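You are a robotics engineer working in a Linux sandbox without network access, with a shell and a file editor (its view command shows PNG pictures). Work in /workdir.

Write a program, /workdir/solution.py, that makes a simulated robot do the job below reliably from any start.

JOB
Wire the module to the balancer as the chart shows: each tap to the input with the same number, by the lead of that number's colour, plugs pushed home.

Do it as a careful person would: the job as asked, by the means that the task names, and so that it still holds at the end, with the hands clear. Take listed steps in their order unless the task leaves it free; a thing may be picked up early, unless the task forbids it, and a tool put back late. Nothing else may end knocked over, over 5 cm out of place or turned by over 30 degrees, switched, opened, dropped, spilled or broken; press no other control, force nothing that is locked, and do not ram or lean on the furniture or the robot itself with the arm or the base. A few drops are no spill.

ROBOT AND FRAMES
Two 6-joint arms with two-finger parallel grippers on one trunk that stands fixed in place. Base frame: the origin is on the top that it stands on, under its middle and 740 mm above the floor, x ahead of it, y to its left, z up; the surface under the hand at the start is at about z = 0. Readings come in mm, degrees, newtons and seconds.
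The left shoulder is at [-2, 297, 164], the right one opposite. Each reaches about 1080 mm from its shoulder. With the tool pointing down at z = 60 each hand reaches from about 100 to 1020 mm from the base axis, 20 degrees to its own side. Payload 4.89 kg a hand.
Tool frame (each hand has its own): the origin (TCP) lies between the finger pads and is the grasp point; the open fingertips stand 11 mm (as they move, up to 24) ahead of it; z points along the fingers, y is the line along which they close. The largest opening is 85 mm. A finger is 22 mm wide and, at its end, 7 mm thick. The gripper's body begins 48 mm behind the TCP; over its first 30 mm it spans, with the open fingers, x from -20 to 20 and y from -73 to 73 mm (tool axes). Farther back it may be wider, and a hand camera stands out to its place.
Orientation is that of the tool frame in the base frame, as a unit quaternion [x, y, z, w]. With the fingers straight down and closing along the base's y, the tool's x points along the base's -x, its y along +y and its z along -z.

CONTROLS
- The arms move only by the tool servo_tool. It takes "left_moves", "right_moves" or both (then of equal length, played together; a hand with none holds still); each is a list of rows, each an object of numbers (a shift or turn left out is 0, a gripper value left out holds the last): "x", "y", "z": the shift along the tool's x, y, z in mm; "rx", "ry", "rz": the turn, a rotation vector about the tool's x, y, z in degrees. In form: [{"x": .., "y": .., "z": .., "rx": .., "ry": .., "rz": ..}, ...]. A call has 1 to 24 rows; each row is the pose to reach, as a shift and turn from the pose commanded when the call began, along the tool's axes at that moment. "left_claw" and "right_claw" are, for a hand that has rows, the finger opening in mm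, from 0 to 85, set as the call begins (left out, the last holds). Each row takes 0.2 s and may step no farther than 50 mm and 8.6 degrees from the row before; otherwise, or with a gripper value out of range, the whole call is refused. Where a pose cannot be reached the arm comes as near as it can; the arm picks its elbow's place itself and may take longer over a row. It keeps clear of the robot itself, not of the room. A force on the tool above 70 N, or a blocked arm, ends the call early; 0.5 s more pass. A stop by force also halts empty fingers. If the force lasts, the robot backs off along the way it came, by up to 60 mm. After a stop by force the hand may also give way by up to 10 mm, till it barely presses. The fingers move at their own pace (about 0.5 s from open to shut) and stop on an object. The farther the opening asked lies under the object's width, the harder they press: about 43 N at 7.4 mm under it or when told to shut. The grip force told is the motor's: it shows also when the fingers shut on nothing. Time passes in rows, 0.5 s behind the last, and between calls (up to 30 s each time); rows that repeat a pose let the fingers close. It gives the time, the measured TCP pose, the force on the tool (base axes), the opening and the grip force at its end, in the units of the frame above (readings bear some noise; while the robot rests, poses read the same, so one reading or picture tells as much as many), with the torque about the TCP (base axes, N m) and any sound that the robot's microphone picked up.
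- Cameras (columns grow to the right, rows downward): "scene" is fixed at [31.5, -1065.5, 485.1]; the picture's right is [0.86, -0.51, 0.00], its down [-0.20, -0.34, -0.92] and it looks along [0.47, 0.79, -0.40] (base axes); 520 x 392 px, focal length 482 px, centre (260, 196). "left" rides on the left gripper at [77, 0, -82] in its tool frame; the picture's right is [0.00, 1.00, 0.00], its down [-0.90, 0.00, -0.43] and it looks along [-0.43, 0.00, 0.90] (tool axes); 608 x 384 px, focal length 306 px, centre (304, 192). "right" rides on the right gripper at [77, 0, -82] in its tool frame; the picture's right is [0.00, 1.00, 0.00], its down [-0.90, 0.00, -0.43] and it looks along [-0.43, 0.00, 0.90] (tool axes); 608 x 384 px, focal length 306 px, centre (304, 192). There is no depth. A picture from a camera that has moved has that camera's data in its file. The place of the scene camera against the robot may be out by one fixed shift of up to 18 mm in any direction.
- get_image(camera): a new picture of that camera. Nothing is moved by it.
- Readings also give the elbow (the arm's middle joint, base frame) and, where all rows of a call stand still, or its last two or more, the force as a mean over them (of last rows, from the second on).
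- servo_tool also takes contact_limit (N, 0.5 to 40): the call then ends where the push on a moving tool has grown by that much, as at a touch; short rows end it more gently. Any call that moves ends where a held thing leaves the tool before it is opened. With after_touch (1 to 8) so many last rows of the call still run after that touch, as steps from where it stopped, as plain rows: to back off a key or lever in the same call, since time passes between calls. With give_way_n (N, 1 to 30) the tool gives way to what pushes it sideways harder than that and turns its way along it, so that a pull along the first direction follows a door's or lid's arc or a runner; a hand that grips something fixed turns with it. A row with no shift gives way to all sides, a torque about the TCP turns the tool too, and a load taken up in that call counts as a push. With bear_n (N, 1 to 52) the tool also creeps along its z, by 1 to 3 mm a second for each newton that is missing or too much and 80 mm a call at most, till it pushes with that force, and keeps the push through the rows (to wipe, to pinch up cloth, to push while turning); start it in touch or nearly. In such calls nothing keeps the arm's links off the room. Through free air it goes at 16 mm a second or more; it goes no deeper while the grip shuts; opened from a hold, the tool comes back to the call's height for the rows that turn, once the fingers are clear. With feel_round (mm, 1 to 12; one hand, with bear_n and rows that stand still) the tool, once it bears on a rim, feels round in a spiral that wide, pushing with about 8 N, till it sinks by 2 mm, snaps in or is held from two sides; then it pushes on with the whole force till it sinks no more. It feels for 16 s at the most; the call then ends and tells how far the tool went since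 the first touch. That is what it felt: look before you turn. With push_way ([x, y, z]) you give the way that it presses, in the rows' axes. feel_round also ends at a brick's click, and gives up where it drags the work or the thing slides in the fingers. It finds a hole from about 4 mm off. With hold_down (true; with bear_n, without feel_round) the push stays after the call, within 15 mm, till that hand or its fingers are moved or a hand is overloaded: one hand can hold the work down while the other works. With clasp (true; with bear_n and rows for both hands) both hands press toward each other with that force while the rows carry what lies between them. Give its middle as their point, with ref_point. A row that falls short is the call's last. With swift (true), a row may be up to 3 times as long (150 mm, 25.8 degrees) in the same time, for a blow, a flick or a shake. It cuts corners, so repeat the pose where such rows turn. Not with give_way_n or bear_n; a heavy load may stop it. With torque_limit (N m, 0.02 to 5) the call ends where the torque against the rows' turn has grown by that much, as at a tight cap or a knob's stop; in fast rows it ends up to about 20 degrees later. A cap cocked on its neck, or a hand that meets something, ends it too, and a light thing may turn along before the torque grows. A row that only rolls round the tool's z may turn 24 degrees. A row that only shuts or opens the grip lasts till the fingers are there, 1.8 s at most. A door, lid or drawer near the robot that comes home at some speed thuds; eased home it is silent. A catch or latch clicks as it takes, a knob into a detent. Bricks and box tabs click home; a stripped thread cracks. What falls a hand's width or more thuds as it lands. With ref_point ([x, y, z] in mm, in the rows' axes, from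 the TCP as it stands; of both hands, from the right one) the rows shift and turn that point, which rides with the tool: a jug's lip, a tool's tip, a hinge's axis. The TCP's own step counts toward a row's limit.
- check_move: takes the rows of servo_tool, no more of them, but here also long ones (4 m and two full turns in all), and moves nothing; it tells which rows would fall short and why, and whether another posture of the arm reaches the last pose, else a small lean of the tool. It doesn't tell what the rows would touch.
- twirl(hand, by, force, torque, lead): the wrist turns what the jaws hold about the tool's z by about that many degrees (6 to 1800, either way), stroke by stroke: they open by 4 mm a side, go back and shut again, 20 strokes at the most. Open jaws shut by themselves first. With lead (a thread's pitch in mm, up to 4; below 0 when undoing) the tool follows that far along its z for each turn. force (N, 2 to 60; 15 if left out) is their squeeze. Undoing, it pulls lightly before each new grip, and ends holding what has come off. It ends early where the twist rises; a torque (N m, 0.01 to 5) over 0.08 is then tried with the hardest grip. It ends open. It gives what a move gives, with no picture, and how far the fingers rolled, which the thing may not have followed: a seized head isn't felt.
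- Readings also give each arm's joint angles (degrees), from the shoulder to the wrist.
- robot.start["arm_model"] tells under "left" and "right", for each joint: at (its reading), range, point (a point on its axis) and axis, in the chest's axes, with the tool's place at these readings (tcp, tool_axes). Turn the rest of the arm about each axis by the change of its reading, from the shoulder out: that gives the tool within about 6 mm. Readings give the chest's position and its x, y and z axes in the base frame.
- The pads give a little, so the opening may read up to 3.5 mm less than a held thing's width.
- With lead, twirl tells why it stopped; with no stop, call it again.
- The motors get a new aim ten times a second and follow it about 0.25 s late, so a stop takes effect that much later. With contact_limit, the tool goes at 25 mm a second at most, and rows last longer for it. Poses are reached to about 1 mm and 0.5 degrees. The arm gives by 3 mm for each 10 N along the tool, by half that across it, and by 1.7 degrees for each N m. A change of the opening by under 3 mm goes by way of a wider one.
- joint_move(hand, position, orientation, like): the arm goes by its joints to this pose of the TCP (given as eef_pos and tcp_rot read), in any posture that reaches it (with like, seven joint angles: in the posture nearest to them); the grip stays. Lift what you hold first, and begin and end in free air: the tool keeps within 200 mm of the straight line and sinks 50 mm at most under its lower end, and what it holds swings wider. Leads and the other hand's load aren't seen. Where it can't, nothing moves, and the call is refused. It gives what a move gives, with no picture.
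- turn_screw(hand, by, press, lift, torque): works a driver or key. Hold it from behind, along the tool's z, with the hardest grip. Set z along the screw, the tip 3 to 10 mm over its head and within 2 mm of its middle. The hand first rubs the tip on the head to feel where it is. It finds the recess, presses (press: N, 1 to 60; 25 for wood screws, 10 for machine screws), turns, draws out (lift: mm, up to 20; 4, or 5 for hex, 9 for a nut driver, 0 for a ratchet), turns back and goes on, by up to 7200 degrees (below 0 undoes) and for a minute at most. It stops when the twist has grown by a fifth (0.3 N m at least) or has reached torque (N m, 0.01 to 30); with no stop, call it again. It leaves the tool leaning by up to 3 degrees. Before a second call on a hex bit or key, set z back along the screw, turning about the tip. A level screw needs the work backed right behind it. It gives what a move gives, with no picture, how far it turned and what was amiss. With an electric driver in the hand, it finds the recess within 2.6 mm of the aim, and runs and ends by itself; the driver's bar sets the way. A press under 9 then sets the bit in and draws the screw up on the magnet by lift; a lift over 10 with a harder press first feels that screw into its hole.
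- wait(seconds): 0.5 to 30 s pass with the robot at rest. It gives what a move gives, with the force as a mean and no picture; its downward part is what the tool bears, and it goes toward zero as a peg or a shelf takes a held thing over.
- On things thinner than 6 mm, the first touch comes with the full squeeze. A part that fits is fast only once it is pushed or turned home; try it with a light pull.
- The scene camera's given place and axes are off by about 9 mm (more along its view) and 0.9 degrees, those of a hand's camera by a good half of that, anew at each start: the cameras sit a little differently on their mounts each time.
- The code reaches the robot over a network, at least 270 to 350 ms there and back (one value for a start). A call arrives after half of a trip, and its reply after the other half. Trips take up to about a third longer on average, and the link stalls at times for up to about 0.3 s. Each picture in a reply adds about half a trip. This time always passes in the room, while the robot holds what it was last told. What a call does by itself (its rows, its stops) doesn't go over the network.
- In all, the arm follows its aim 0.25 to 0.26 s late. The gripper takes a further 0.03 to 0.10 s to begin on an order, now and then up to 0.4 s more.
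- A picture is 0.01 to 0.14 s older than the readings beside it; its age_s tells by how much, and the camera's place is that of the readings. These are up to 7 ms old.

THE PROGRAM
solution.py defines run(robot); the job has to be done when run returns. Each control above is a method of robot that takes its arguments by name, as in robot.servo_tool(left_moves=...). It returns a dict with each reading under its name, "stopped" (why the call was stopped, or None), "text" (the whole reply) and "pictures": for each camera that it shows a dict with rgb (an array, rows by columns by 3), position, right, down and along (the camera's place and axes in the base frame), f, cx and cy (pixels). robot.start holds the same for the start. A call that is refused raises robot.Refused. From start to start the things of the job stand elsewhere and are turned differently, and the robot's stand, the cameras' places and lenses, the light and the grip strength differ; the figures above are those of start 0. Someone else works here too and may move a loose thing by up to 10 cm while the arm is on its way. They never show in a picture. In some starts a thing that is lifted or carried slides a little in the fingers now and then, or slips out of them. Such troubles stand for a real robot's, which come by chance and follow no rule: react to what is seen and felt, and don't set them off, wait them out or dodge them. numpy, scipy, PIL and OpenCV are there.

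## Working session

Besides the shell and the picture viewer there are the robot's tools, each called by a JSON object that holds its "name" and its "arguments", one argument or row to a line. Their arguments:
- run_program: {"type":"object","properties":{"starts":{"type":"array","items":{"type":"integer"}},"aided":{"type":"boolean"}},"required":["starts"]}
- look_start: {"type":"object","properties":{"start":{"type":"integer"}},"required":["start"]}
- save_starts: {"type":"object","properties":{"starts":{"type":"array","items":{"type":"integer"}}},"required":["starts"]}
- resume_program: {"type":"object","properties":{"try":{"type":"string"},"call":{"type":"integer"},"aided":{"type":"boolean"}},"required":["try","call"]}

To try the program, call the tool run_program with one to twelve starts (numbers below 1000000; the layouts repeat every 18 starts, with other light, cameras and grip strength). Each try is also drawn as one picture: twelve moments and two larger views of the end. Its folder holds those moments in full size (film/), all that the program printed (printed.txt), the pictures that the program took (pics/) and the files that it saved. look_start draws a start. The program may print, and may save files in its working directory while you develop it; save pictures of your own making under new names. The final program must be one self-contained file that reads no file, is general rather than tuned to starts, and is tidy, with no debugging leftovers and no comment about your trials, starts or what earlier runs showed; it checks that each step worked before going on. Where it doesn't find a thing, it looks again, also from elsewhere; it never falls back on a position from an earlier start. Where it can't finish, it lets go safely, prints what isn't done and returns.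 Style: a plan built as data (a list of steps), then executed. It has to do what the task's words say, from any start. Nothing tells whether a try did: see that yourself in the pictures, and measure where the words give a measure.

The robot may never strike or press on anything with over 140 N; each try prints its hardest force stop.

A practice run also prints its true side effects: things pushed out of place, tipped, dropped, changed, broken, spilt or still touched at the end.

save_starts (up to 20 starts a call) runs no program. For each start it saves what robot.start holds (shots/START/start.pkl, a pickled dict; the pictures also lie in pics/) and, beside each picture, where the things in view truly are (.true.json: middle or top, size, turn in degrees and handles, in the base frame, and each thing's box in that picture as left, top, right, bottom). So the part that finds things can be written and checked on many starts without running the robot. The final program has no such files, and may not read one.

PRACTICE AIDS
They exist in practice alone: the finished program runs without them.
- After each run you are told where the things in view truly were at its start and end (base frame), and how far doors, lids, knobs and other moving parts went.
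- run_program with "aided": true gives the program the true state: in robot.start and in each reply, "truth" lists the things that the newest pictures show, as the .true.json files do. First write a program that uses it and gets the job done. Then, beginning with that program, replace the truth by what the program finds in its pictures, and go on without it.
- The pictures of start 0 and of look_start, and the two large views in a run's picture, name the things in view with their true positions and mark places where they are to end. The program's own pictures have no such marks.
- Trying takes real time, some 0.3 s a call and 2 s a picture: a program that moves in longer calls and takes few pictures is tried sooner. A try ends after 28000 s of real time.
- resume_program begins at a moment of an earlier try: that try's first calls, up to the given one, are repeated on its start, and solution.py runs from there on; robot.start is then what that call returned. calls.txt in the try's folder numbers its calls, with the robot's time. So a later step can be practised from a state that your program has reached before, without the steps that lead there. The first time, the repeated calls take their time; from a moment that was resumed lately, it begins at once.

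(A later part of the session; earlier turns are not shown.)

```bash
cd /workdir && cat src/p3*.py src/p4*.py src/p6*.py
```

```text
# ---------------------------------------------------------------- pictures

MAT_PAINT = np.array([0.80, 1.0, 1.155])
CAMERA_IN_TOOL = pose([77, 0, -82], frame([-0.43, 0, 0.90], np.array([0.0, 1.0, 0.0])))


class View:
    """A picture of a hand camera, with the camera's pose as told and as corrected."""

    def __init__(self, hand, picture, rig):
        self.hand, self.rgb, self.f = hand, np.asarray(picture["rgb"]), picture["f"]
        self.middle = np.array([picture["cx"], picture["cy"]]) - 0.5
        axes = np.column_stack([picture["right"], picture["down"], picture["along"]])
        self.told = pose(picture["position"], Rotation.from_matrix(axes).as_matrix())
        self.tools = {h: (rig.at[h], rig.opening[h]) for h in HANDS}
        self.mat = rig.mat.get(hand, np.median(self.rgb[:240:4, ::4], axis=(0, 1)))
        self.correct(*rig.mount[hand])

    def correct(self, mount, shift):
        self.T = self.told @ mount
        self.move(shift)

    def move(self, by):
        self.T = shifted(self.T, by)
        self.eye = self.T[:3, 3]

    def depth(self, points):
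        return (points - self.eye) @ self.T[:3, 2]

    def project(self, points):
        local = (points - self.eye) @ self.T[:3, :3]
        return local[..., :2] / np.maximum(local[..., 2:], 1.0) * self.f + self.middle

    def rays(self, pixels):
        flat = (np.asarray(pixels) - self.middle) / self.f
        return unit(np.concatenate([flat, np.ones_like(flat[..., :1])], axis=-1) @ self.T[:3, :3].T)

    def on_level(self, pixels, z):
        rays = self.rays(pixels)
        return self.eye + rays * (z - self.eye[2]) / np.minimum(rays[..., 2:], -1e-3)

    @staticmethod
    def sample(image, pixels):
        columns, rows = (np.clip(pixels[..., k] + 0.5, 0, image.shape[1 - k] - 1).astype(np.intp) for k in (0, 1))
        return image[rows, columns]

    def sees(self, points, slack=2.0):
        """Which points are in the picture and not behind anything known."""
        pixels, depth = self.project(points), self.depth(points)
        return self.inside(pixels) & (depth > 20) & (depth < self.sample(self.known_depth, pixels) + slack)

    def inside(self, pixels, border=0):
        size = np.array(self.rgb.shape[1::-1])
        return np.all((pixels >= border) & (pixels <= size - 1 - border), axis=-1)


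def looking(eye, lean=0.0, yaw=0.0):
    """The tool pose that puts the camera at the eye; at lean 0 the camera looks straight down."""
    axes = turn(UP, yaw) @ turn([0, 1, 0], 25.5 - lean) @ DOWN
    return pose(eye - axes @ CAMERA_IN_TOOL[:3, 3], axes)


# ---------------------------------------------------------------- sockets

PITCH, RING = 31.0, 14.0
SOCKET_TOP = {"module": 100.0, "balancer": 55.0}


def socket_places(row, top):
    """The eight sockets of a row (x, y, yaw); number 1 is at the left end."""
    along = np.array([-np.sin(row[2]), np.cos(row[2]), 0])
    return np.array([row[0], row[1], top]) + np.outer(3.5 - np.arange(8), along) * PITCH


def find_rings(view):
    """Middles and diameters, in pixels, of the gold rings in a picture."""
    image = (view.rgb * (MAT_PAINT / view.mat)).astype(np.float32)
    gold = cv2.GaussianBlur(image[..., 0] - 0.7 * image[..., 2], (0, 0), 0.6)
    mask = (cv2.morphologyEx(gold, cv2.MORPH_TOPHAT, np.ones((55, 55), np.uint8)) > 0.3).astype(np.uint8)
    rings = []
    for contour in cv2.findContours(mask, cv2.RETR_EXTERNAL, cv2.CHAIN_APPROX_NONE)[0]:
        left, top, width, height = cv2.boundingRect(contour)
        if not 14 <= len(contour) <= 190 or not view.inside(np.array([[left, top], [left + width, top + height]]), 5).all():
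            continue
        _, (short, long), _ = cv2.fitEllipse(contour)
        if not short > 0.5 * long or abs(cv2.contourArea(contour) / (np.pi * short * long / 4) - 1) > 0.08:
            continue
        window = np.s_[top - 4:top + height + 4, left - 4:left + width + 4]
        fill = cv2.drawContours(np.zeros_like(mask[window]), [contour - [left - 4, top - 4]], -1, 1, -1)
        near, far = (cv2.dilate(fill, np.ones((k, k), np.uint8)) for k in (5, 7))
        ground, level = np.median(gold[window][far > near]), np.median(gold[window][(fill & mask[window]) > 0])
        weight = np.clip(((gold[window] - ground) / max(level - ground, 0.1) - 0.2) / 0.6, 0, 1) * near
        weight[cv2.erode(fill, np.ones((3, 3), np.uint8)) > 0] = 1
        m = cv2.moments(weight.astype(np.float32))
        middle = np.array([m["m10"], m["m01"]]) / m["m00"]
        red = image[window][..., 0]
        if view.sample(red, middle) < 0.9 * np.percentile(red[fill > 0], 75):
            rings.append((*(middle + [left - 4, top - 4]), np.sqrt(4 * m["m00"] / np.pi)))
    return np.array(rings).reshape(-1, 3)


def rings_on_level(view, top):
    """Where the rings of a picture lie if they are at this height; only those whose size fits."""
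    rings = find_rings(view)
    places = view.on_level(rings[:, :2], top)
    slant = np.abs(view.rays(rings[:, :2])[:, 2]) * np.linalg.norm(places - view.eye, axis=1) / view.depth(places)
    size = rings[:, 2] * view.depth(places) / view.f / np.sqrt(slant)
    keep = np.abs(size / RING - 1) < 0.25
    return rings[keep, :2], places[keep]


def find_row(views, name, tolerance=6.0):
    """The row of eight sockets of the module or the balancer as (x, y, yaw), or None unless both ends are seen."""
    top = SOCKET_TOP[name]
    spots = []
    for view in views:
        pixels, places = rings_on_level(view, top)
        beside = view.project(places + [0, PITCH / 2, 0])
        keep = view.inside(beside)
        colour = (view.sample(view.rgb, beside[keep]) + 1.0) / view.mat
        teal = colour[:, 0] / colour[:, 1] < 1.12
        spots += list(places[keep][teal == (name == "balancer"), :2])
    spots, best = np.array(spots), (5.0, None)
    for a, b in itertools.permutations(spots, 2):
        length = distance(a, b)
        if abs(length / (7 * PITCH) - 1) < 0.05 and a[1] - b[1] > 0.6 * length:
            row = np.append((a + b) / 2, np.arctan2(b[0] - a[0], a[1] - b[1]))
            between_ends = a + np.outer(np.arange(8) / 7, b - a)
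            misses = np.linalg.norm(between_ends[:, None] - spots, axis=2).min(axis=1)
            score = np.maximum(1 - (misses / tolerance) ** 2, 0).sum()
            if score > best[0]:
                best = (score, row)
    return best[1]


def small_pose(values):
    return pose(values[:3], Rotation.from_rotvec(values[3:6], degrees=True).as_matrix())


def calibrate(views, rows):
    """Fit the camera mounts, the arms' shifts and both rows to the rings seen.  Gives them and the misfit in pixels."""
    values = np.concatenate([np.zeros(15)] + [rows[name] for name in SOCKET_TOP])
    doubt = np.array([6, 6, 8, 0.7, 0.7, 0.7] * 2 + [2, 2, 2]) * 4
    rings = [find_rings(view)[:, :2] for view in views]

    def unpack(values):
        mounts = {hand: (small_pose(values[6 * k:]), values[12:15] * SIDE[hand]) for k, hand in enumerate(HANDS)}
        return mounts, dict(zip(SOCKET_TOP, values[15:].reshape(2, 3)))

    def expected(values):
        mounts, rows = unpack(values)
        places = np.vstack([socket_places(row, SOCKET_TOP[name]) for name, row in rows.items()])
        for view in views:
            view.correct(*mounts[view.hand])
        return [view.project(places) for view in views], [view.f / view.depth(places) for view in views]

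    for reach in (14.0, 6.0, 2.0):
        pairs = []
        for seen, pixels, scale in zip(rings, *expected(values)):
            apart = np.linalg.norm(seen[:, None] - pixels, axis=2) / scale
            near = apart.min(axis=1) < reach
            pairs.append((seen[near], apart.argmin(axis=1)[near]))

        def misfit(values):
            errors = [(pixels[index] - seen).ravel() for (seen, index), pixels in zip(pairs, expected(values)[0])]
            return np.concatenate(errors + [values[:15] / doubt])

        fit = least_squares(misfit, values, loss="soft_l1", f_scale=0.4, x_scale="jac", ftol=1e-4)
        values = fit.x
    expected(values)
    counts = [sum(len(seen) for view, (seen, _) in zip(views, pairs) if view.hand == hand) for hand in HANDS]
    return (*unpack(values), np.sqrt(np.mean(fit.fun[:-15] ** 2)) if min(counts) >= 24 else np.inf)


# ---------------------------------------------------------------- colours

PAINTS = {"black": (0.32, 0.32, 0.34), "brown": (0.80, 0.50, 0.34), "red": (1.36, 0.28, 0.28),
          "orange": (1.80, 0.90, 0.36), "yellow": (1.82, 1.54, 0.38), "green": (0.36, 1.00, 0.55),
          "blue": (0.36, 0.62, 1.27), "white": (1.62, 1.62, 1.62), "gold": (1.36, 1.10, 0.48)}
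PAINT_INDEX = {name: k for k, name in enumerate(PAINTS)}
COLOURS = tuple(PAINTS)[:8]
BACKDROP = len(PAINTS)


def paint_table(mat):
    """For a camera that shows the mat in this colour: how likely each paint is to show as each RGB value."""
    random, count = np.random.default_rng(0), 60000
    tables = []
    for paint in PAINTS.values():
        shade, gloss = random.triangular(0.3, 0.85, 1.7, (count, 1)), random.exponential(0.13, (count, 1))
        cover = np.minimum(random.uniform(0.5, 2.5, (count, 1)), 1)
        blend = cover * (np.multiply(paint, shade) + gloss) + (1 - cover) * MAT_PAINT * random.normal(0.95, 0.15, (count, 1))
        rgb = blend * mat / MAT_PAINT * random.normal(1, 0.025, (count, 3))
        cells = np.ravel_multi_index(np.clip(rgb, 0, 255).astype(int).T >> 2, (64,) * 3)
        counts = np.bincount(cells, minlength=64 ** 3).reshape((64,) * 3).astype(np.float32)
        tables.append(ndimage.gaussian_filter(counts, 1.0).ravel() / (count * 64))
    return np.minimum(np.stack(tables, axis=1), 6e-5)


def paint_likelihoods(table, rgb):
    cells = (rgb >> 2).astype(np.int32)
    return table[(cells[..., 0] * 64 + cells[..., 1]) * 64 + cells[..., 2]]


def surface_likelihood(rgb, usual, seen, reach, evenness):
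    """How likely a plain surface is to show as each pixel, whether lit like its surroundings or in shadow."""
    along = rgb @ unit(usual).astype(np.float32)
    spread = 2.2 + 0.009 * along
    off = np.maximum(dots(rgb, rgb) - along ** 2, 0) / spread ** 2
    length = np.linalg.norm(usual) + 1
    plain = (seen & (off < 12) & (along > 0.5 * length)).astype(np.float32)
    local = (cv2.blur(along * plain, (reach, reach)) + 0.02 * length) / (cv2.blur(plain, (reach, reach)) + 0.02)
    light = along / local
    share = np.exp(-0.5 * ((light - 1) / evenness) ** 2) / (2.5 * evenness) + np.clip(4 * light - 1.5, 0, 1) * (light < 1)
    return (1 + off / 8) ** -5 / (2 * np.pi * spread ** 2) * share / local


def robot_solids(view):
    """Boxes for the parts of the robot that the camera may see."""
    solids = []
    for hand, (T, opening) in view.tools.items():
        blocks = list(finger_blocks(opening))[:3 if hand == view.hand else 4]
        blocks += [(middle * [1, -1, 1], size) for middle, size in blocks]
        solids += [Box(T @ pose(middle), size, ("black",)) for middle, size in blocks]
        links = zip(solve_arm(hand, T)[2][0], LINK_RADII)
        solids += [Box(pose(middle), [1.7 * radius] * 3, COLOURS) for middle, radius in links
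                   if distance(middle, view.eye) > 2.5 * radius]
        if hand != view.hand:
            solids.append(Box(T @ pose([25, 0, -105]), [160, 60, 50], ("black", "white")))
    return solids


def render(view, solids):
    """At half size: each pixel's depth, and the face seen there as 3 * solid + axis, or -1 for the mat."""
    rows, columns = np.array(view.rgb.shape[:2]) // 2
    pixels = np.dstack(np.meshgrid(np.arange(columns), np.arange(rows))) * 2 + 0.5
    rays = view.rays(pixels)
    rays /= (rays @ view.T[:3, 2])[..., None]
    depth, faces = np.full((rows, columns), np.inf, np.float32), np.full((rows, columns), -1, np.int16)
    for k, solid in enumerate(solids):
        corners = solid.corners()
        if view.depth(corners).max() > 1:
            low, high = (np.clip(f(view.project(corners), axis=0) / 2 + pad, 0, [columns, rows]).astype(int)
                         for f, pad in ((np.min, -4), (np.max, 5)))
            window = np.s_[low[1]:high[1], low[0]:high[0]]
            reach, axis = solid.hit(view.eye, rays[window], 0.7)
            nearer = reach < depth[window]
            depth[window][nearer], faces[window][nearer] = reach[nearer], 3 * k + axis[nearer]
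    return depth, faces


def interpret(view, solids, table):
    """Give the view its depth of known things and, for each pixel, the shares of the paints and of the backdrop."""
    solids = list(solids) + robot_solids(view)
    depth, faces = (cv2.resize(image, view.rgb.shape[1::-1], interpolation=cv2.INTER_NEAREST)
                    for image in render(view, solids))
    rgb = cv2.GaussianBlur(view.rgb, (0, 0), 0.6)
    paints = paint_likelihoods(table, rgb)
    rgb = rgb.astype(np.float32)
    on_mat = faces < 0
    mat = np.median(rgb[on_mat][::7], axis=0) if on_mat.mean() > 0.3 else view.mat
    backdrop = surface_likelihood(rgb, mat, on_mat, 61, 0.14)
    for face, window in enumerate(ndimage.find_objects(faces + 1)):
        if window is not None:
            seen = faces[window] == face
            reach = int(np.clip(36 * view.f / np.median(depth[window][seen]), 9, 99)) | 1
            plain = surface_likelihood(rgb[window], np.median(rgb[window][seen], axis=0), seen, reach, 0.055)
            alike = paints[window][..., [PAINT_INDEX[name] for name in solids[face // 3].paints]].sum(axis=2)
            backdrop[window][seen] = (0.3 * backdrop[window] + 0.8 * alike + plain)[seen]
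    shares = np.dstack([paints, backdrop])
    view.shares = (255 * shares / (shares.sum(axis=2, keepdims=True) + 2e-8)).astype(np.uint8)
    view.known_depth = depth


def evidence(view, paint):
    """For each pixel, from 1 if it shows this paint to -1 if it shows the backdrop; near 0 where it cannot be told."""
    own, backdrop = (view.shares[..., k] / np.float32(255) for k in (PAINT_INDEX[paint], BACKDROP))
    value = own - backdrop - 0.3 * (1 - own - backdrop)
    return np.where(np.isfinite(view.known_depth) & (own > 0.03), np.maximum(value, np.float32(-0.1)), value)


# ---------------------------------------------------------------- plugs

# A plug's frame: the origin is in the middle of its body, z runs along the pin and x along the lead's boot.
BODY = np.array([7.5, 6.5, 16.0])
PIN_LENGTH, PIN_TIP, BOOT_AT = 18.0, 34.0, 8.0
PIN_POINTS = np.array([[0, 0, z] for z in np.linspace(18, 32.5, 6)])
BOOT_POINTS = np.array([[x, 0, BOOT_AT] for x in np.linspace(9, 21.5, 6)])
OUTLINE = np.vstack([Box(np.eye(4), 2 * BODY - 1.4).corners(), [[17, 0, BOOT_AT], [0, 0, PIN_TIP]]])
LOOK_ALIKE_TURNS = [pose(axes=turn([1, 0, 0], flip) @ turn(UP, roll)) for flip in (0, 180) for roll in (0, 90, 180, 270)]


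def body_samples():
    """Points on the three faces and nine edges that an eye on the plug's positive side sees, with axis and extent."""
    cells = [(np.arange(count) + 0.5) / count * 2 - 1 for count in (4, 4, 8)]
    faces, edges = [], []
    for axis in range(3):
        grid = list(itertools.product(*(cells[k] if k != axis else [1] for k in range(3))))
        area = 4 * BODY.prod() / BODY[axis] / len(grid)
        faces += [(*np.multiply(point, BODY - 0.3), axis, area) for point in grid]
        for signs in ((1, 1), (1, -1), (-1, 1)):
            length = 1.7 * BODY[axis] / len(cells[axis]) * (0.5 if signs == (1, 1) else 1)
            edges += [(*np.insert(np.array(signs, float), axis, 0.85 * t) * (BODY - 0.45), axis, length) for t in cells[axis]]
    return np.array(faces), np.array(edges)


FACE_SAMPLES, EDGE_SAMPLES = body_samples()


class Patch:
    """The part of a view round a point, made ready for scoring poses of a plug of one colour."""

    SIZE, SCALE, DIRECTIONS = 240, 2.0, 12

    def __init__(self, view, colour, point):
        self.view = view
        self.zoom = self.SCALE * view.depth(point) / view.f
        self.origin = self.SIZE / 2 - self.zoom * view.project(point)
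        warp = np.column_stack([np.eye(2) * self.zoom, self.origin])

        def cut(image, outside=0.0, flags=cv2.INTER_LINEAR):
            return cv2.warpAffine(image.astype(np.float32), warp, (self.SIZE,) * 2, flags=flags, borderValue=outside)

        self.known_depth = cut(np.minimum(view.known_depth, 1e4), flags=cv2.INTER_NEAREST)
        red, green, blue = np.log(cut(view.rgb * (MAT_PAINT / view.mat), tuple(MAT_PAINT)) + 0.04).transpose(2, 0, 1)
        gold = np.clip(((red + green) / 2 - blue - 0.05) / 0.5, 0, 1) * np.exp(-np.maximum(np.abs(red - green - 0.15) - 0.15, 0) * 6)
        regions = [cut(evidence(view, colour)), gold]
        self.regions = {blur: [cv2.GaussianBlur(region, (0, 0), blur * self.SCALE * k) for region, k in zip(regions, (1, 0.55))]
                        for blur in (2.4, 1.1)}
        light = cv2.GaussianBlur(cut(np.log(view.rgb + 20.0), (4.5,) * 3), (0, 0), 0.6 * self.SCALE)
        across, down = (cv2.Sobel(light, -1, *order) * (self.SCALE / 8) for order in ((1, 0), (0, 1)))
        angles = np.arange(self.DIRECTIONS) * np.pi / self.DIRECTIONS
        slopes = np.array([np.linalg.norm(np.cos(a) * down - np.sin(a) * across, axis=2) for a in angles], np.float32)
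        slopes = np.maximum(slopes - np.roll(slopes, self.DIRECTIONS // 2, axis=0), 0)
        self.edges = (slopes / (slopes + 0.07)).reshape(-1, self.SIZE)

    def score(self, poses, blur, pin=1.0):
        """How well each pose fits, and what a perfect fit would get; both in square mm of the plug's outline."""
        view = self.view
        eye = np.einsum("nji,nj->ni", poses[:, :3, :3], view.eye - poses[:, :3, 3])
        toward, signs = unit(eye), np.where(eye < 0, -1.0, 1.0)[:, None]
        facing, across = np.abs(toward), np.sqrt(np.maximum(1 - toward ** 2, 0))
        stalks = np.vstack([PIN_POINTS, BOOT_POINTS])
        local = np.concatenate([FACE_SAMPLES[:, :3] * signs, stalks + 0 * signs, EDGE_SAMPLES[:, :3] * signs], axis=1)
        axes = poses[:, :3, :3].transpose(0, 2, 1) @ view.T[:3, :3]
        middle = ((poses[:, :3, 3] - view.eye) @ view.T[:3, :3])[:, None]
        camera = (local @ axes + middle).astype(np.float32)
        pixels = camera[..., :2] / camera[..., 2:] * np.float32(view.f * self.zoom)
        pixels += (view.middle * self.zoom + self.origin).astype(np.float32)
        seen = camera[..., 2] < cv2.remap(self.known_depth, pixels, None, cv2.INTER_NEAREST) + 3

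        steps, spread = -stalks / (toward[:, None] + 1e-9), BODY / (facing[:, None] + 1e-9)
        enter, leave = (steps - spread).max(axis=2), (steps + spread).min(axis=2)
        free = enter > leave
        free[:, :6] |= leave[:, :6] < 0
        face_axis, edge_axis = FACE_SAMPLES[:, 3].astype(int), EDGE_SAMPLES[:, 3].astype(int)
        weights = np.concatenate([FACE_SAMPLES[:, 4] * facing[:, face_axis],
                                  free * np.repeat(across[:, [2, 0]] * [30 * pin, 20], 6, axis=1),
                                  2.6 * EDGE_SAMPLES[:, 4] * across[:, edge_axis]], axis=1) * seen

        slant = axes[..., :2] - middle[..., :2] * axes[..., 2:] / middle[..., 2:]
        direction = np.round(np.arctan2(slant[..., 1], slant[..., 0]) * self.DIRECTIONS / np.pi) % self.DIRECTIONS
        n = len(FACE_SAMPLES)
        pixels[:, n + 12:, 1] += direction[:, edge_axis] * self.SIZE
        own, gold = self.regions[blur]
        values = np.concatenate([cv2.remap(image, np.ascontiguousarray(part), None, cv2.INTER_LINEAR) for image, part in
                                 zip((own, gold, own, self.edges), np.split(pixels, [n, n + 6, n + 12], axis=1))], axis=1)
        along = unit(slant[:, 2]).astype(np.float32)[:, None] * self.SCALE
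        aside = along[..., ::-1] * np.float32([1, -1])
        flanks = [cv2.remap(gold, pixels[:, n:n + 6] + k * aside, None, cv2.INTER_LINEAR) for k in (-3.3, -1, 1, 3.3)]
        cap = cv2.remap(gold, pixels[:, n + 5:n + 6] + along * np.float32([[0], [2.8]]), None, cv2.INTER_LINEAR)
        values[:, n:n + 6] = 0.4 * (values[:, n:n + 6] + flanks[1] + flanks[2]) - 0.5 * (flanks[0] + flanks[3]) - 0.2
        values[:, n + 5] += 1.5 * (cap[:, 0] - cap[:, 1]) - 0.7
        values[:, n + 12:] -= 0.15
        return (values * weights).sum(axis=1), 0.75 * weights.sum(axis=1)


def climb(score, poses, spreads, tries, random):
    """Improve each pose by random steps.  Gives the poses and their scores, best first."""
    best = score(poses)
    for spread in spreads:
        children = jiggled(np.repeat(poses, tries, axis=0), spread, random).reshape(len(poses), tries, 4, 4)
        scores = score(children.reshape(-1, 4, 4)).reshape(len(poses), tries)
        better = scores.max(axis=1) > best
        poses = np.where(better[:, None, None], children[np.arange(len(poses)), scores.argmax(axis=1)], poses)
        best = np.maximum(best, scores.max(axis=1))
    order = np.argsort(-best)
    return poses[order], best[order]


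def shrinking(first, last, count, shape=(1, 1, 1, 4, 4, 7)):
    return np.outer(np.geomspace(first, last, count), shape)


Fit = namedtuple("Fit", "T quality lead")


def fit_plug(views, colour, point, things, holes):
    """The pose of the plug near the point, how well it fits (1 is perfect), and its lead over any other pose."""
    random = np.random.default_rng(1)
    patches = [Patch(view, colour, point) for view in views]
    things = [thing for thing in things if thing.gap(point) < 45]
    holes = holes[np.linalg.norm(holes - point, axis=1) < 50]

    def score(poses, blur=1.1):
        outline = OUTLINE @ poses[:, :3, :3].transpose(0, 2, 1) + poses[:, None, :3, 3]
        gaps = np.min([outline[..., 2]] + [thing.gap(outline) for thing in things], axis=0)
        for hole in holes:
            gaps[np.linalg.norm(outline[:, -1, :2] - hole[:2], axis=1) < 3, -1] = 0
        sunk = np.maximum(-gaps - 0.8, 0).sum(axis=1)
        return sum(patch.score(poses, blur)[0] for patch in patches) - 6 * len(patches) * sunk

    def rough(poses):
        return score(poses, 2.4)

    poses = np.tile(np.eye(4), (2500, 1, 1))
    poses[:, :3, :3] = Rotation.from_quat(random.normal(size=(2500, 4))).as_matrix()
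    poses[:, :3, 3] = point + random.normal(size=(2500, 3)) * 4.5
    upright = [pose(hole + UP * BODY[2], turn(UP, yaw) @ DOWN) for hole in holes for yaw in range(0, 360, 45)]
    poses = np.concatenate([poses[np.argsort(-rough(poses))[:24]], np.reshape(upright, (-1, 4, 4))])
    poses, _ = climb(rough, poses, shrinking(4, 1.5, 6), 10, random)
    poses = np.array([T @ change for T in poses[:3] for change in LOOK_ALIKE_TURNS] + list(poses[3:8]))
    poses, _ = climb(score, poses, shrinking(2.2, 0.7, 7), 12, random)
    poses = np.array([poses[0] @ change for change in LOOK_ALIKE_TURNS] + list(poses[1:4]))
    poses, scores = climb(score, poses, shrinking(1.2, 0.3, 9), 20, random)
    (T, *_), (best, *_) = climb(score, poses[:2], shrinking(0.6, 0.15, 8), 60, random)
    ideal = sum(patch.score(T[None], 1.1)[1][0] for patch in patches) + 150
    rival = max([s for other, s in zip(poses, scores) if angle_between(other, T) > 45], default=0)
    return Fit(T, best / ideal, (best - rival) / ideal)


PINCHED = {"pin": np.array([[0, 0, 19], [0, 0, 33]]), "top": np.array([[-7, 0, -14], [7, 0, -14], [0, 0, 8]])}


def fit_held(views, colour, tool, grip, kind):
    """The pose of a held plug in the tool's frame, starting from the grip as last known, and how well it fits."""
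    random = np.random.default_rng(1)
    patches = [Patch(view, colour, carry(tool @ grip, [0, 0, 9])) for view in views]
    pinched, pin = carry(grip, PINCHED[kind]).mean(axis=0), 8.0 if kind == "top" else 1.0

    def score(grips, blur=1.1):
        points = PINCHED[kind] @ grips[:, :3, :3].transpose(0, 2, 1) + grips[:, None, :3, 3]
        strain = 12 * (points[..., 1] ** 2).sum(axis=1) + 3 * np.linalg.norm(points.mean(axis=1) - pinched, axis=1)
        strain += 0.5 * angle_between(grips, grip)
        return sum(patch.score(tool @ grips, blur, pin)[0] for patch in patches) - pin * strain

    rolls = range(-165, 181, 15) if kind == "pin" else [0]
    grips = np.array([pose(pinched + [x, 0, z], turn([0, 1, 0], pitch)) @ pose(-pinched) @ grip @ pose(axes=turn(UP, roll))
                      for pitch in range(-48, 49, 8) for roll in rolls for x, z in ((0, 0), (-4, 0), (4, 0), (0, 4), (0, 9))])
    shape = (1, 1, 1, 3, 3, 6) if kind == "pin" else (1, 0.4, 1, 1, 4, 1)
    grips = np.concatenate([grip[None], grips[np.argsort(-score(grips, 2.4))[:9]]])
    grips, _ = climb(score, grips, shrinking(2, 0.5, 8, shape), 20, random)
    (best, *_), _ = climb(score, grips[:2], shrinking(0.6, 0.12, 9, shape), 60, random)
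    found, ideal = np.sum([patch.score((tool @ best)[None], 1.1, pin) for patch in patches], axis=0)[:, 0]
    return best, found / (ideal + 100)
```

```bash
cd /workdir && cat hooks.py e4.py build.py lg.py vs.py cv.py dv.py hv.py
```

```text
import pickle, time, sys
np.set_printoptions(precision=1, suppress=True, linewidth=200)
LOG = open('log.txt', 'w', buffering=1); STATE = dict(t=0, truth=[], n=0, calls=0, tag='')
def log(*a): print(f"{STATE['t']:.0f}#{STATE['calls']}", *[round(float(x), 2) if isinstance(x, (float, np.floating)) else x for x in a], file=LOG)
def pack(v, tag):
    d = {k: x for k, x in v.__dict__.items() if k not in ('shares', 'known_depth', 'faces', 'rgb')}; d['png'] = cv2.imencode('.png', v.rgb)[1]; d['tag'] = tag; return d
class Spy:
    def __init__(s, robot): s.robot, s.start, s.Refused = robot, robot.start, robot.Refused
    def __getattr__(s, name):
        def call(**k):
            r = getattr(s.robot, name)(**k); STATE['calls'] += 1; STATE['t'] = r.get('t', STATE['t'])
            if r.get('truth'): STATE['truth'] = r['truth']
            if STATE['t'] > 3000: raise TimeoutError
            extra = [l[:230] for l in r['text'].split('\n') if l and not l.startswith(('t:', 'left_', 'right_', 'chest', 'stops so', 'hardest', 'left joints', 'right joints'))]
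            if name != 'get_image' and extra:
                h = 'left' if 'left_moves' in k else 'right'
                log('   .', h[0], np.array(r[h + '_eef_pos']), 'F', r[h + '_wrist_force'], 'w', r[h + '_grip_width'], *[e.replace('the force on the tool changed by as much as was asked', 'LIMIT').split('; the commanded')[0] for e in extra])
            return r
        return call
def true_near(T, colour):
    c = carry(T, [0, 0, 9]); tr = STATE['truth']; tr = tr if isinstance(tr, list) else tr.get('things', [])
    P = [np.array(x['centre']) for x in tr if x['name'].startswith(colour + ' plug')]
    P = [p - c for p in P if distance(p, c) < 25]
    return ('true-est', P[0]) if P else ()
_look = Bench.look
def look(self, hand, T=None):
    v = _look(self, hand, T); v.n = STATE['n']; STATE['n'] += 1
    with open(f'view{v.n:03d}.pkl', 'wb') as f: pickle.dump(dict(pack(v, STATE['tag']), rows=dict(self.rows), t=STATE['t']), f)
    return v
Bench.look = look
_fit_held = fit_held
def fit_held(views, colour, tool, grip, kind):
    g, q = _fit_held(views, colour, tool, grip, kind)
    log('  held', colour, kind, [v.n for v in views], 'q', q, 'tip moved', carry(g, [0, 0, 34]) - carry(grip, [0, 0, 34]), 'deg', angle_between(g, grip), *true_near(tool @ g, colour))
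    with open('fits.pkl', 'ab') as f: pickle.dump(dict(what='held', views=[v.n for v in views], colour=colour, tool=tool, grip=grip, kind=kind, T=tool @ g, q=q), f)
    return g, q
_fit_plug = fit_plug
def fit_plug(views, colour, point, things, holes):
    fit = _fit_plug(views, colour, point, things, holes)
    log('  fit', colour, [v.n for v in views], fit.T[:3, 3], 'q', fit.quality, 'lead', fit.lead, 'pin z', fit.T[2, 2], 'boot z', fit.T[2, 0], *true_near(fit.T, colour))
    with open('fits.pkl', 'ab') as f: pickle.dump(dict(what='fit', views=[v.n for v in views], colour=colour, point=point, T=fit.T, q=fit.quality), f)
    return fit
_furnish = Bench.furnish
def furnish(self):
    _furnish(self); pickle.dump(dict(rows=self.rows, chart=self.chart, mounts=self.rig.mount, mat=self.rig.mat), open('bench.pkl', 'wb'))
Bench.furnish = furnish
def traced(cls, name, show=lambda *a: ()):
    f = getattr(cls, name)
    def g(self, *a):
        STATE['tag'] = name; log(name, *show(self, *a))
        try: return f(self, *a)
        except Trouble as t: log('  TROUBLE in', name, ':', t); raise
    setattr(cls, name, g)
traced(Job, 'connect', lambda s, l: ('=====', l.colour, [k.box for k in s.open_sockets(l)], 'stuck', l.stuck))
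traced(Job, 'study', lambda s, l, p: (p,))
traced(Handler, 'take', lambda s, g, T, c, a: (g.kind, g.hand, 'merit', g.merit, 'open', g.opening, 'slant', np.degrees(np.arccos(-g.T[2, 2])), 'anchor', a))
traced(Handler, 'receive', lambda s, k, g: (s.plug()[:3, 3],)); traced(Handler, 'tow', lambda s, p, side: (p,)); traced(Bench, 'find_module_again')
_shut = Handler.shut
def shut(self, hand, kind): r = _shut(self, hand, kind); r or log('  shut', hand, kind, self.rig.opening[hand]); return r
Handler.shut = shut
_follow = Bench.follow_module
def follow_module(self, views):
    old = self.rows['module'].copy(); r = _follow(self, views); d = (self.rows['module'] - old) * [1, 1, 57.3]
    if not r or np.abs(d).max() > 1: log('  module', r, d)
    return r
Bench.follow_module = follow_module
_label = Bench.label_seen
def label_seen(self, view):
    r = _label(self, view); log('  label', view.n, None if r is None else (r - self.rows['module']) * [1, 1, 57.3]); return r
Bench.label_seen = label_seen
_travel = Rig.travel
def travel(self, hand, goal, claw=None):
    try: return _travel(self, hand, goal, claw)
    except NoWay:
        if hand in self.loads or self.loads:
            log('  noway', hand, goal[:3, 3], 'from', self.aim[hand][:3, 3])
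            with open('noway.pkl', 'ab') as f: pickle.dump(dict(t=STATE['t'], hand=hand, goal=goal, claw=claw, aim=dict(self.aim), opening=dict(self.opening), loads={h: tuple(l) for h, l in self.loads.items()}), f)
        raise
Rig.travel = travel
traced(Handler, 'hand_over'); traced(Handler, 'insert', lambda s, k: (k,)); traced(Handler, 'put_down', lambda s, p, o: (p,)); traced(Handler, 'give_up')
_press = Handler.press
def press(self, k): r = _press(self, k); log('press', k, r); return r
Handler.press = press
_push = Handler.push_in
def push_in(self, home): r = _push(self, home); log('  pushed', r, self.plug()[:3, 3] - home[:3, 3], 'boot', int(np.degrees(np.arctan2(home[1, 0], home[0, 0])))); return r
Handler.push_in = push_in
_run = run
def run(robot):
    try: _run(Spy(robot))
    except TimeoutError: print('dev time limit')
    finally: import resource; log('cpu', time.process_time(), 'MB', resource.getrusage(0).ru_maxrss // 1000)
def print(*a, file=None, _print=print, **k):
    if file is None:
        log('PRINT', *a)
        if not a[0].startswith('wire lead'): _print(*a)
    else: _print(*a, file=file, **k)

def run(robot):
    robot=Spy(robot); rig=Rig(robot); rig.solids=rig.loose=[Box(pose([0,0,-50]),[10,10,10])]
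    def err(h,tag,goal=None):
        a,b=rig.at[h],rig.aim[h]; tip=lambda T:carry(T,[0,0,50])
        log(h[0],tag,'tip e',tip(a)-tip(b),'rot',np.round(Rotation.from_matrix(a[:3,:3]@b[:3,:3].T).as_rotvec(degrees=True),2), *(('vs goal',tip(a)-tip(goal)) if goal is not None else ()))
    for h,p,yaw in (('left',[275,300,300],0),('right',[450,100,300],150)):
        T=pose(p,turn(UP,yaw)@DOWN); rig.travel(h,shifted(T,[30,60,60])); err(h,'swift')
        rig.line(h,T,contact_limit=9); err(h,'carry')
        rig.read(robot.wait(seconds=1)); err(h,'wait')
        rig.line(h,shifted(rig.aim[h],[0,0,-36]),contact_limit=9); err(h,'down36')
        rig.line(h,shifted(rig.aim[h],[0,0,-9]),4,contact_limit=9); err(h,'down9')
        rig.line(h,shifted(rig.aim[h],[0,0,-3]),4,contact_limit=9); err(h,'down3')
        rig.read(robot.wait(seconds=1)); err(h,'wait')
        for d in ([1,0,-1],[1,0,-1],[-1,0,-1],[-1,0,-1],[0,1,-1],[0,1,-1],[0,-1,-1],[0,-1,-1],[0,0,-10],[0,0,20],[0,0,-10]):
            rig.line(h,shifted(rig.aim[h],d),4); err(h,d)
        G=rig.aim[h]
        for k in range(5):
            G=shifted(G,[0,0,-3]); rig.line(h,G,4,exact=True); err(h,'exact',G)
        rig.travel(h,PARKING[h][1])
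import sys,glob
parts=sorted(glob.glob('/workdir/src/p*.py'))+sys.argv[1:]
open('/workdir/solution.py','w').write(''.join(open(p).read() for p in parts))
import sys,re,glob
f=glob.glob(f'/workdir/runs/*{sys.argv[1]}/log.txt')[0]; a,b=(int(sys.argv[2]),int(sys.argv[3])) if len(sys.argv)>3 else (0,1e9)
last=""
for l in open(f):
    m=re.match(r'(\d+)#',l)
    if not m or not a<=int(m[1])<=b or 'TROUBLE in connect' in l and '-c' not in sys.argv and last==l.split(' : ')[-1]: continue
    last=l.split(' : ')[-1]
    l=re.sub(r'\s+',' ',l).replace('[ ','[').replace(' ]',']').replace('Socket(box=','').replace('number=','').replace('stopped in row','row').replace(' (left hand)','').replace(' (right hand)','').replace('TROUBLE in','!!').replace('tip moved','tip').replace('true-est','te').replace('anchor None','').replace("'",'')
    l=re.sub(r'(?<![\d.])(-?\d{2,})\.\d*',r'\1',l)
    print(l[:200])
import sys
from dv import *
r=Run(sys.argv[1]); ns=[int(a) for a in sys.argv[4:]]
V=[r.view(n,False) for n in ns]
sheet([v.rgb for v in V],'v/a.png',int(sys.argv[2]),float(sys.argv[3]),[f'{v.n} {v.hand} t{v.t:.0f} {v.tag}' for v in V])
"""cv.py COLS MM run:t ...   crops of the views of the last fit before time t"""
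import sys,re
from dv import *
ims=[];lab=[];R={}
for a in sys.argv[3:]:
    name,t=a.split(':'); name=name if '_' in name else open('cur').read().strip()+'_start'+name
    if name not in R: R[name]=Run(name)
    r=R[name]; last=None
    for l in open(r.path+'/log.txt'):
        m=re.match(r'(\d+)#\d+ +(fit|held) \w+ (?:\w+ )?\[([\d, ]+)\]',l)
        if m and int(m[1])<=int(t): last=[int(x) for x in m[3].split(',')]
    f=[f for f in r.fits if f['views']==last][-1]
    for n in (last*3)[:3]:
        v=r.view(n,False); im,M=crop(v,v.rgb,f['T'][:3,3],float(sys.argv[2]),260); ims.append(im); lab.append(f"{a} {f['colour']} v{n}")
sheet(ims,'v/a.png',int(sys.argv[1]),1,lab)
from lib import *
import pickle
def load(path):
    d=pickle.load(open(path,'rb')); vs=[]
    for x in d['views']:
        v=View.__new__(View); v.__dict__.update(x); vs.append(v)
        if 'png' in x: v.rgb=cv2.imdecode(x['png'],1)
    for h in HANDS:
        m=[np.median(v.rgb[:240:4,::4],axis=(0,1)) for v in vs[:13] if v.hand==h]
        for v in vs:
            if v.hand==h and not hasattr(v,'mat'): v.mat=np.median(m,axis=0)
    d['views']=vs; return d
def sheet(ims,out,cols,sc=1,labels=None):
    ims=[cv2.resize(np.ascontiguousarray(i),None,fx=sc,fy=sc,interpolation=cv2.INTER_CUBIC if sc>1 else cv2.INTER_AREA) for i in ims]
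    H=max(i.shape[0] for i in ims);W=max(i.shape[1] for i in ims)
    rows=(len(ims)+cols-1)//cols
    M=np.zeros((rows*H,cols*W,3),np.uint8)
    for k,i in enumerate(ims):
        if i.ndim==2: i=np.dstack([i]*3)
        i=i.copy()
        if labels: cv2.putText(i,str(labels[k]),(3,12),0,0.4,(255,0,255),1)
        M[k//cols*H:k//cols*H+i.shape[0],k%cols*W:k%cols*W+i.shape[1]]=i
    cv2.imwrite(out,M[...,::-1])
def ortho(v,x0,x1,y0,y1,z,res=1.0,grid=50):
    xs=np.arange(x1,x0,-res); ys=np.arange(y1,y0,-res)
    X,Y=np.meshgrid(xs,ys,indexing='ij')
    p=v.project(np.dstack([X,Y,np.full_like(X,z)])).astype(np.float32)
    im=cv2.remap(v.rgb,p[...,0],p[...,1],cv2.INTER_CUBIC)
    if grid:
        for x in range(int(np.ceil(x0/grid))*grid,int(x1),grid):
            r=int((x1-x)/res); im[min(r,len(xs)-1),::4]=(255,0,0); cv2.putText(im,str(x),(0,r),0,0.35,(255,255,0),1)
        for y in range(int(np.ceil(y0/grid))*grid,int(y1),grid):
            c=int((y1-y)/res); im[::4,min(c,len(ys)-1)]=(255,0,0); cv2.putText(im,str(y),(c,im.shape[0]-3),0,0.35,(255,255,0),1)
    return im
def draw_box(im,v,b,col=(255,0,255),sc=1):
    c=b.corners()
    for i in range(8):
        for j in range(i+1,8):
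            if bin(i^j).count('1')==1:
                P=c[i]+np.linspace(0,1,12)[:,None]*(c[j]-c[i]); P=P[v.depth(P)>20]
                if len(P)>1: cv2.polylines(im,[np.round(((v.project(P)+.5)*sc-.5)*16).astype(np.int32)],False,col,1,cv2.LINE_AA,4)
import json,glob
def truth(s):
    out=[]
    for f in sorted(glob.glob(f'/workdir/shots/{s%18}/pics/*.true.json')):
        t=json.load(open(f)); t=t if isinstance(t,list) else t['things']
        for x in t:
            if 'plug' in x['name'] and not any(distance(x['centre'],o['centre'])<3 for o in out): out.append(x)
    return out
def scatter(sets,xr,yr,size=600,step=(.1,.1)):
    im=np.full((size,size,3),235,np.uint8)
    fx=lambda x:((x-xr[0])/(xr[1]-xr[0])*(size-1)); fy=lambda y:((yr[1]-y)/(yr[1]-yr[0])*(size-1))
    for x in np.arange(np.ceil(xr[0]/step[0])*step[0],xr[1],step[0]): im[:,int(fx(x))]=200; cv2.putText(im,f'{x:.2g}' if abs(x)>1e-6 else '0',(int(fx(x)),size-3),0,.35,(0,0,0))
    for y in np.arange(np.ceil(yr[0]/step[1])*step[1],yr[1],step[1]): im[int(fy(y))]=200; cv2.putText(im,f'{y:.2g}' if abs(y)>1e-6 else '0',(0,int(fy(y))),0,.35,(0,0,0))
    for x,y,c in sets:
        X=np.clip(fx(x),0,size-2).astype(int);Y=np.clip(fy(y),0,size-2).astype(int)
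        for a in (0,1):
            for b in (0,1): im[Y+a,X+b]=c
    return im
PAINT=dict(black=(0,0,0),brown=(120,70,30),red=(230,0,0),orange=(255,130,0),yellow=(220,220,0),green=(0,170,0),blue=(0,0,255),white=(255,0,255),gold=(0,230,230),mat=(130,160,190),teal=(0,110,110),grey=(140,140,140))

def bare_rig():
    rig=Rig.__new__(Rig); rig.solids,rig.loose,rig.aside,rig.loads,rig.mat=[],[],{},{},{}; rig.random=np.random.default_rng(0)
    rig.at={h:PARKING[h][0] for h in HANDS}; rig.aim=dict(rig.at); rig.opening={h:85 for h in HANDS}; return rig
def bench_of(d):
    b=Bench(bare_rig()); b.rows=d['rows']; b.chart=d.get('chart'); b.furnish(); V=d['views']
    for h in HANDS:
        b.tables[h]=paint_table(np.median(np.vstack([v.rgb[:240:4,::4].reshape(-1,3) for v in V[:13] if v.hand==h]),axis=0))
    b.see=lambda vs:[(interpret(v,b.things(),b.tables[v.hand]),v)[1] for v in vs]
    v=b.see([v for v in V if v.tag=='chart'][:1])
    if v and b.chart is None:
        b.try_looks=lambda h,P:v
        try: b.order=b.read_chart()
        except Trouble as t: b.order=t
    return b
def groups(d):
    G={}
    for v in d['views']:
        if isinstance(v.tag,tuple): G.setdefault(v.tag[:2],[]).append(v)
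    return G
def crop(v,im,P,mm=45,size=180):
    c=v.project(P); s=size/(2*mm*v.f/v.depth(P)); M=np.array([[s,0,size/2-s*c[0]],[0,s,size/2-s*c[1]]])
    return cv2.warpAffine(im,M,(size,size),flags=cv2.INTER_CUBIC),M
def show(v):
    pal=np.array([PAINT[k] for k in PAINTS]+[(200,200,200)],float)
    return np.clip(v.shares/255.@pal+(1-v.shares.sum(2,keepdims=True)/255.)*255,0,255).astype(np.uint8)
np.set_printoptions(precision=2,suppress=True,linewidth=200)

def from_png(f,hand):
    j=json.load(open(f[:-3]+'json')); j['rgb']=cv2.imread(f)[...,::-1].copy()
    class R: at={h:np.eye(4) for h in HANDS}; opening={h:0 for h in HANDS}; mount={h:(np.eye(4),np.zeros(3)) for h in HANDS}; mat={}
    return View(hand,j,R)
def draw_plug(v,T,P=None,mm=40,size=150,im=None):
    im,M=crop(v,v.rgb if im is None else im,T[:3,3] if P is None else P,mm,size); im=im.copy()
    px=lambda Q:np.round((v.project(carry(T,np.array(Q,float)))@M[:,:2].T+M[:,2])*16).astype(np.int32)
    c=Box(np.eye(4),2*BODY).corners(); eye=carry(inverse(T),v.eye); hid=int(np.argmin(c@np.sign(eye)))
    for i in range(8):
        for j in range(i+1,8):
            if bin(i^j).count('1')==1 and hid not in(i,j): cv2.polylines(im,[px([c[i],c[j]])],False,(255,0,255),1,cv2.LINE_AA,4)
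    cv2.polylines(im,[px([[0,0,16],[0,0,34]])],False,(0,255,255),1,cv2.LINE_AA,4); cv2.polylines(im,[px([[7.5,0,8],[20,0,8]])],False,(0,255,0),1,cv2.LINE_AA,4)
    return im

class Run:
        import os
        s.path=path if os.path.exists(path) else glob.glob(f'/workdir/runs/*{path}')[0]; d=pickle.load(open(s.path+'/bench.pkl','rb')); s.d=d
        rig=bare_rig(); rig.mat=d['mat']; rig.mount=d['mounts']; s.rig=rig
        b=s.b=Bench(rig); b.rows=d['rows']; b.chart=d['chart']; b.furnish(); b.tables={h:paint_table(m) for h,m in d['mat'].items()}
        s.fits=[]
        if os.path.exists(s.path+'/fits.pkl'):
          with open(s.path+'/fits.pkl','rb') as f:
            while True:
                try: s.fits.append(pickle.load(f))
                except EOFError: break
    def view(s,n,see=True):
        x=pickle.load(open(f'{s.path}/view{n:03d}.pkl','rb')); v=View.__new__(View); v.__dict__.update(x); v.rgb=cv2.imdecode(x['png'],1); v.n=n
        v.correct(*s.rig.mount[v.hand]); v.mat=s.rig.mat[v.hand]
        if 'rows' in x and x['rows']: s.b.rows=x['rows']
        if see: interpret(v,s.b.things(),s.b.tables[v.hand])
        return v
import sys
from dv import *
# hv.py RUN what qmax [colour] : draws fits
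ims=[];lab=[]
for name in sys.argv[1].split(','):
  r=Run(name)
  for f in r.fits:
    if (f.get('kind') or 'fit')==sys.argv[2] and f['q']<float(sys.argv[3]) and len(ims)<int(sys.argv[4]):
        for n in f['views'][:2]+[None]*(2-len(f['views'])):
            if n is None: ims.append(np.zeros((200,200,3),np.uint8)); lab.append(''); continue
            v=r.view(n,False); ims.append(draw_plug(v,f['T'],carry(f['T'],[0,0,14]),38,200)); lab.append(f"{n} {f['colour']} {f['q']:.2f}")
sheet(ims,'v/a.png',6,1,lab)
```

```bash
cd /workdir && echo 015 > cur && python3 cv.py 6 45 1:3000 2:3000 3:3000 5:3000 9:3000 12:3000 2>&1 | tail -3; grep -n "fit green" runs/015_start1/log.txt | head -5; grep -n "fit yellow" runs/015_start2/log.txt | head -5;  grep -n "fit yellow\|fit white" runs/015_start3/log.txt | head -12; grep -n "fit white" runs/015_start5/log.txt | head -5;  grep -n "fit blue" runs/015_start9/log.txt | head; ls runs/015_start1 | grep -v view | head -20
```

```text
133:1184#547   fit green [124, 125, 126] [ 303.1 -186.6    5.4] q 0.76 lead 0.07 pin z 0.03 boot z 0.0
139:1243#572   fit green [129, 130, 131] [ 291.1 -312.1    6.3] q 0.84 lead 0.08 pin z -0.06 boot z 0.07
151:1342#618   fit green [138, 139, 140] [ 393.6 -326.6   17.1] q 0.9 lead 0.07 pin z -0.47 boot z 0.22
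163:1374#638   fit green [143, 144, 145] [ 393.5 -326.7   17.2] q 0.91 lead 0.09 pin z -0.47 boot z 0.22
175:1410#659   fit green [148, 149, 150] [ 393.8 -326.8   16.9] q 0.9 lead 0.08 pin z -0.47 boot z 0.23
172:1318#653   fit yellow [160, 161, 162] [ 228.7 -470.4   10. ] q 0.68 lead 0.01 pin z 0.1 boot z 0.34 true-est [-1.1 -0.8  0. ]
173:1321#655   fit yellow [160, 161, 162, 163] [ 228.4 -470.     9.9] q 0.67 lead 0.02 pin z 0.13 boot z 0.3 true-est [-0.8 -1.2 -0.1]
174:1324#657   fit yellow [160, 161, 162, 163, 164] [ 228.7 -470.3   10.2] q 0.64 lead 0.01 pin z 0.12 boot z 0.34 true-est [-1.  -0.9 -0.3]
186:1361#679   fit yellow [167, 168, 169] [ 532.8 -467.6    5.8] q 0.77 lead 0.04 pin z 0.04 boot z 0.01 true-est [-0.1  0.6  0.8]
197:1463#725   fit yellow [176, 177, 178] [ 228.8 -470.1   12.4] q 0.73 lead 0.01 pin z -0.1 boot z 0.99 true-est [-0.2 -1.   0.5]
131:884#440   fit yellow [101, 102, 103] [ 529.  -282.3    6.3] q 0.75 lead 0.06 pin z 0.03 boot z -0.03 true-est [0.9 1.4 0.5]
145:967#479   fit yellow [108, 109, 110] [ 419.7 -282.2    8.3] q 0.76 lead 0.09 pin z -0.0 boot z -0.34 true-est [ 0.6 -0.4 -0.3]
151:1014#504   fit yellow [113, 114, 115] [ 336.9 -265.2    6.6] q 0.67 lead 0.05 pin z 0.02 boot z -0.08 true-est [-0.1  0.1  0.2]
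164:1111#555   fit yellow [122, 123, 124] [ 225.7 -249.3   11.8] q 0.61 lead 0.01 pin z 0.3 boot z 0.3 true-est [0.4 0.3 0.4]
165:1116#557   fit yellow [122, 123, 124, 125] [ 225.7 -249.    11.4] q 0.59 lead 0.01 pin z 0.3 boot z 0.24 true-est [0.4 0.  0.9]
166:1120#559   fit yellow [122, 123, 124, 125, 126] [ 225.6 -249.    11.8] q 0.61 lead 0.04 pin z 0.28 boot z 0.23 true-est [0.5 0.  0.7]
178:1162#582   fit yellow [129, 130, 131] [ 223.6 -250.6   16.8] q 0.81 lead 0.11 pin z 0.56 boot z -0.0 true-est [-0.5 -0.   0.2]
187:1200#604   fit yellow [134, 135, 136] [ 223.4 -250.9   16.6] q 0.81 lead 0.11 pin z 0.57 boot z 0.01 true-est [-0.4  0.2  0.2]
199:1248#628   fit yellow [139, 140, 141] [ 223.5 -250.6   16.8] q 0.76 lead 0.11 pin z 0.6 boot z -0.05 true-est [-0.5 -0.3 -0.3]
204:1271#640   fit yellow [144, 145, 146] [274.8 -15.5  71.1] q 0.72 lead 0.06 pin z -1.0 boot z 0.06 true-est [-0.3 -0.9 -0.1]
215:1340#663   fit yellow [149, 150, 151] [ 347.  -345.8    6.3] q 0.82 lead 0.05 pin z 0.02 boot z 0.11 true-est [0.6 0.2 0.5]
327:2236#1081   fit white [235, 236, 237] [ 210.3 -180.2    7.2] q 0.78 lead 0.08 pin z 0.02 boot z 0.16
196:1567#749   fit white [170, 171, 172] [ 429.9 -250.2   40.1] q 0.3 lead 0.04 pin z -1.0 boot z 0.03
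204:1664#787   fit white [177, 178, 179] [ 177.2 -261.8   11.7] q 0.76 lead 0.02 pin z 0.28 boot z 0.09
205:1667#789   fit white [177, 178, 179, 180] [ 177.1 -261.7   11.6] q 0.76 lead 0.02 pin z 0.27 boot z 0.2
206:1670#791   fit white [177, 178, 179, 180, 181] [ 177.2 -262.1   11.6] q 0.79 lead 0.0 pin z 0.29 boot z 0.92
215:1709#811   fit white [184, 185, 186] [ 177.4 -262.2   11.4] q 0.78 lead 0.01 pin z 0.3 boot z 0.26
428:2622#1298   fit blue [311, 312, 313] [ 259.8 -443.4   40. ] q 0.79 lead 0.18 pin z -1.0 boot z 0.04
440:2705#1339   fit blue [319, 320, 321] [ 509.2 -425.2   12.9] q 0.88 lead 0.02 pin z 0.47 boot z 0.88
441:2709#1341   fit blue [319, 320, 321, 322] [ 508.7 -425.    13. ] q 0.86 lead 0.01 pin z 0.46 boot z 0.15
442:2712#1343   fit blue [319, 320, 321, 322, 323] [ 508.8 -425.    13. ] q 0.88 lead 0.01 pin z 0.45 boot z 0.16
457:2751#1370   fit blue [330, 331, 332] [ 509.4 -424.7   13.3] q 0.85 lead 0.03 pin z 0.45 boot z 0.15
472:2789#1395   fit blue [336, 337, 338] [ 509.6 -425.1   13.2] q 0.84 lead 0.03 pin z 0.48 boot z 0.16
492:2840#1430   fit blue [347, 348, 349] [ 509.5 -425.    12.9] q 0.85 lead 0.02 pin z 0.48 boot z 0.2
493:2844#1432   fit blue [347, 348, 349, 350] [ 509.2 -425.2   13.2] q 0.85 lead 0.02 pin z 0.48 boot z 0.15
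494:2848#1434   fit blue [347, 348, 349, 350, 351] [ 509.3 -425.2   13.4] q 0.87 lead 0.02 pin z 0.48 boot z 0.13
507:2879#1456   fit blue [360, 361, 362] [ 431.8 -165.6  115.7] q 0.21 lead 0.06 pin z -1.0 boot z 0.03
bench.pkl
calls.txt
film
film.png
fits.pkl
log.txt
noway.pkl
pics
printed.txt
solution.py
```

```bash
cd /workdir && python3 cv.py 6 50 1:1345 2:1320 3:1112 5:1665 9:2706 9:2842 && sed -n '440,505p' runs/015_start9/log.txt | cut -c1-190 | grep -v "fit blue\|study"
```

```text
2712#1343 take pin right merit -2.66 open 17 slant 39.39 anchor [ 431.6 -166.   116. ]
2724#1349    . r [ 522.8 -446.8   61.7] F [0.0, 0.1, 0.3] w 0.1 stopped in row 4 (right hand): the held thing left the tool
2724#1349   TROUBLE in take : the plug slipped in the right hand
2724#1349   TROUBLE in connect : the plug slipped in the right hand
2724#1349 PRINT wire lead 7: the plug slipped in the right hand
2724#1349 give_up
2727#1351 connect ===== blue ['balancer'] stuck None
2731#1355   module False [0. 0. 0.]
2731#1355 find_module_again
2734#1357   label 326 None
2736#1359   label 327 None
2738#1361   label 328 None
2741#1363   label 329 [ 0.4  0.1 -0. ]
2751#1370 take lead right merit -6.68 open 19 slant 0.0 anchor [ 431.6 -166.   116. ]
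2764#1377    . r [ 474.7 -432.4   61. ] F [2.5, 1.1, -4.9] w 2.4 stopped in row 4 (right hand): LIMIT
2764#1377   TROUBLE in take : the plug does not come up
2764#1377 put_down [ 402.9 -424.8    3. ]
2766#1378    . r [ 474.7 -433.4   60.9] F [1.4, 2.6, -4.7] w 2.4 stopped in row 1 (right hand): LIMIT
2766#1378   TROUBLE in put_down : the right hand was stopped on its way
2766#1378   TROUBLE in connect : the plug does not come up
2766#1378 PRINT wire lead 7: the plug does not come up
2766#1378 give_up
2770#1381 connect ===== blue ['balancer'] stuck None
2774#1385   module False [0. 0. 0.]
2774#1385 find_module_again
2779#1388   label 335 [0.6 0.4 0.4]
2789#1395 take lead right merit -6.38 open 19 slant 0.0 anchor [ 431.6 -166.   116. ]
2803#1403    . r [ 472.  -431.5   65.2] F [3.1, 2.1, -5.5] w 2.0 stopped in row 4 (right hand): LIMIT
2803#1403   TROUBLE in take : the plug does not come up
2803#1403 put_down [ 402.9 -424.8    3. ]
2805#1404    . r [ 471.9 -432.    65.1] F [3.1, 1.5, -5.8] w 2.0 stopped in row 1 (right hand): LIMIT
2805#1404   TROUBLE in put_down : the right hand was stopped on its way
2805#1404   TROUBLE in connect : the plug does not come up
2805#1404 PRINT wire lead 7: the plug does not come up
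2805#1404 give_up
2809#1407 connect ===== blue ['balancer'] stuck None
2815#1411   module False [0. 0. 0.]
2815#1411 find_module_again
2817#1413   label 341 None
2820#1415   label 342 None
2822#1417   label 343 None
2825#1419   label 344 None
2828#1421   label 345 None
2830#1423   label 346 None
2848#1434   TROUBLE in connect : its plug cannot be taken where it lies
2848#1434 PRINT wire lead 7: its plug cannot be taken where it lies
2848#1434 connect ===== blue ['module', 'balancer'] stuck [ 509.3 -425.2   13.4]
2855#1438   module False [0. 0. 0.]
2855#1438 find_module_again
2858#1440   label 354 None
2860#1442   label 355 None
2862#1444   label 356 None
2865#1446   label 357 None
2867#1448   label 358 None
2870#1450   label 359 None
```

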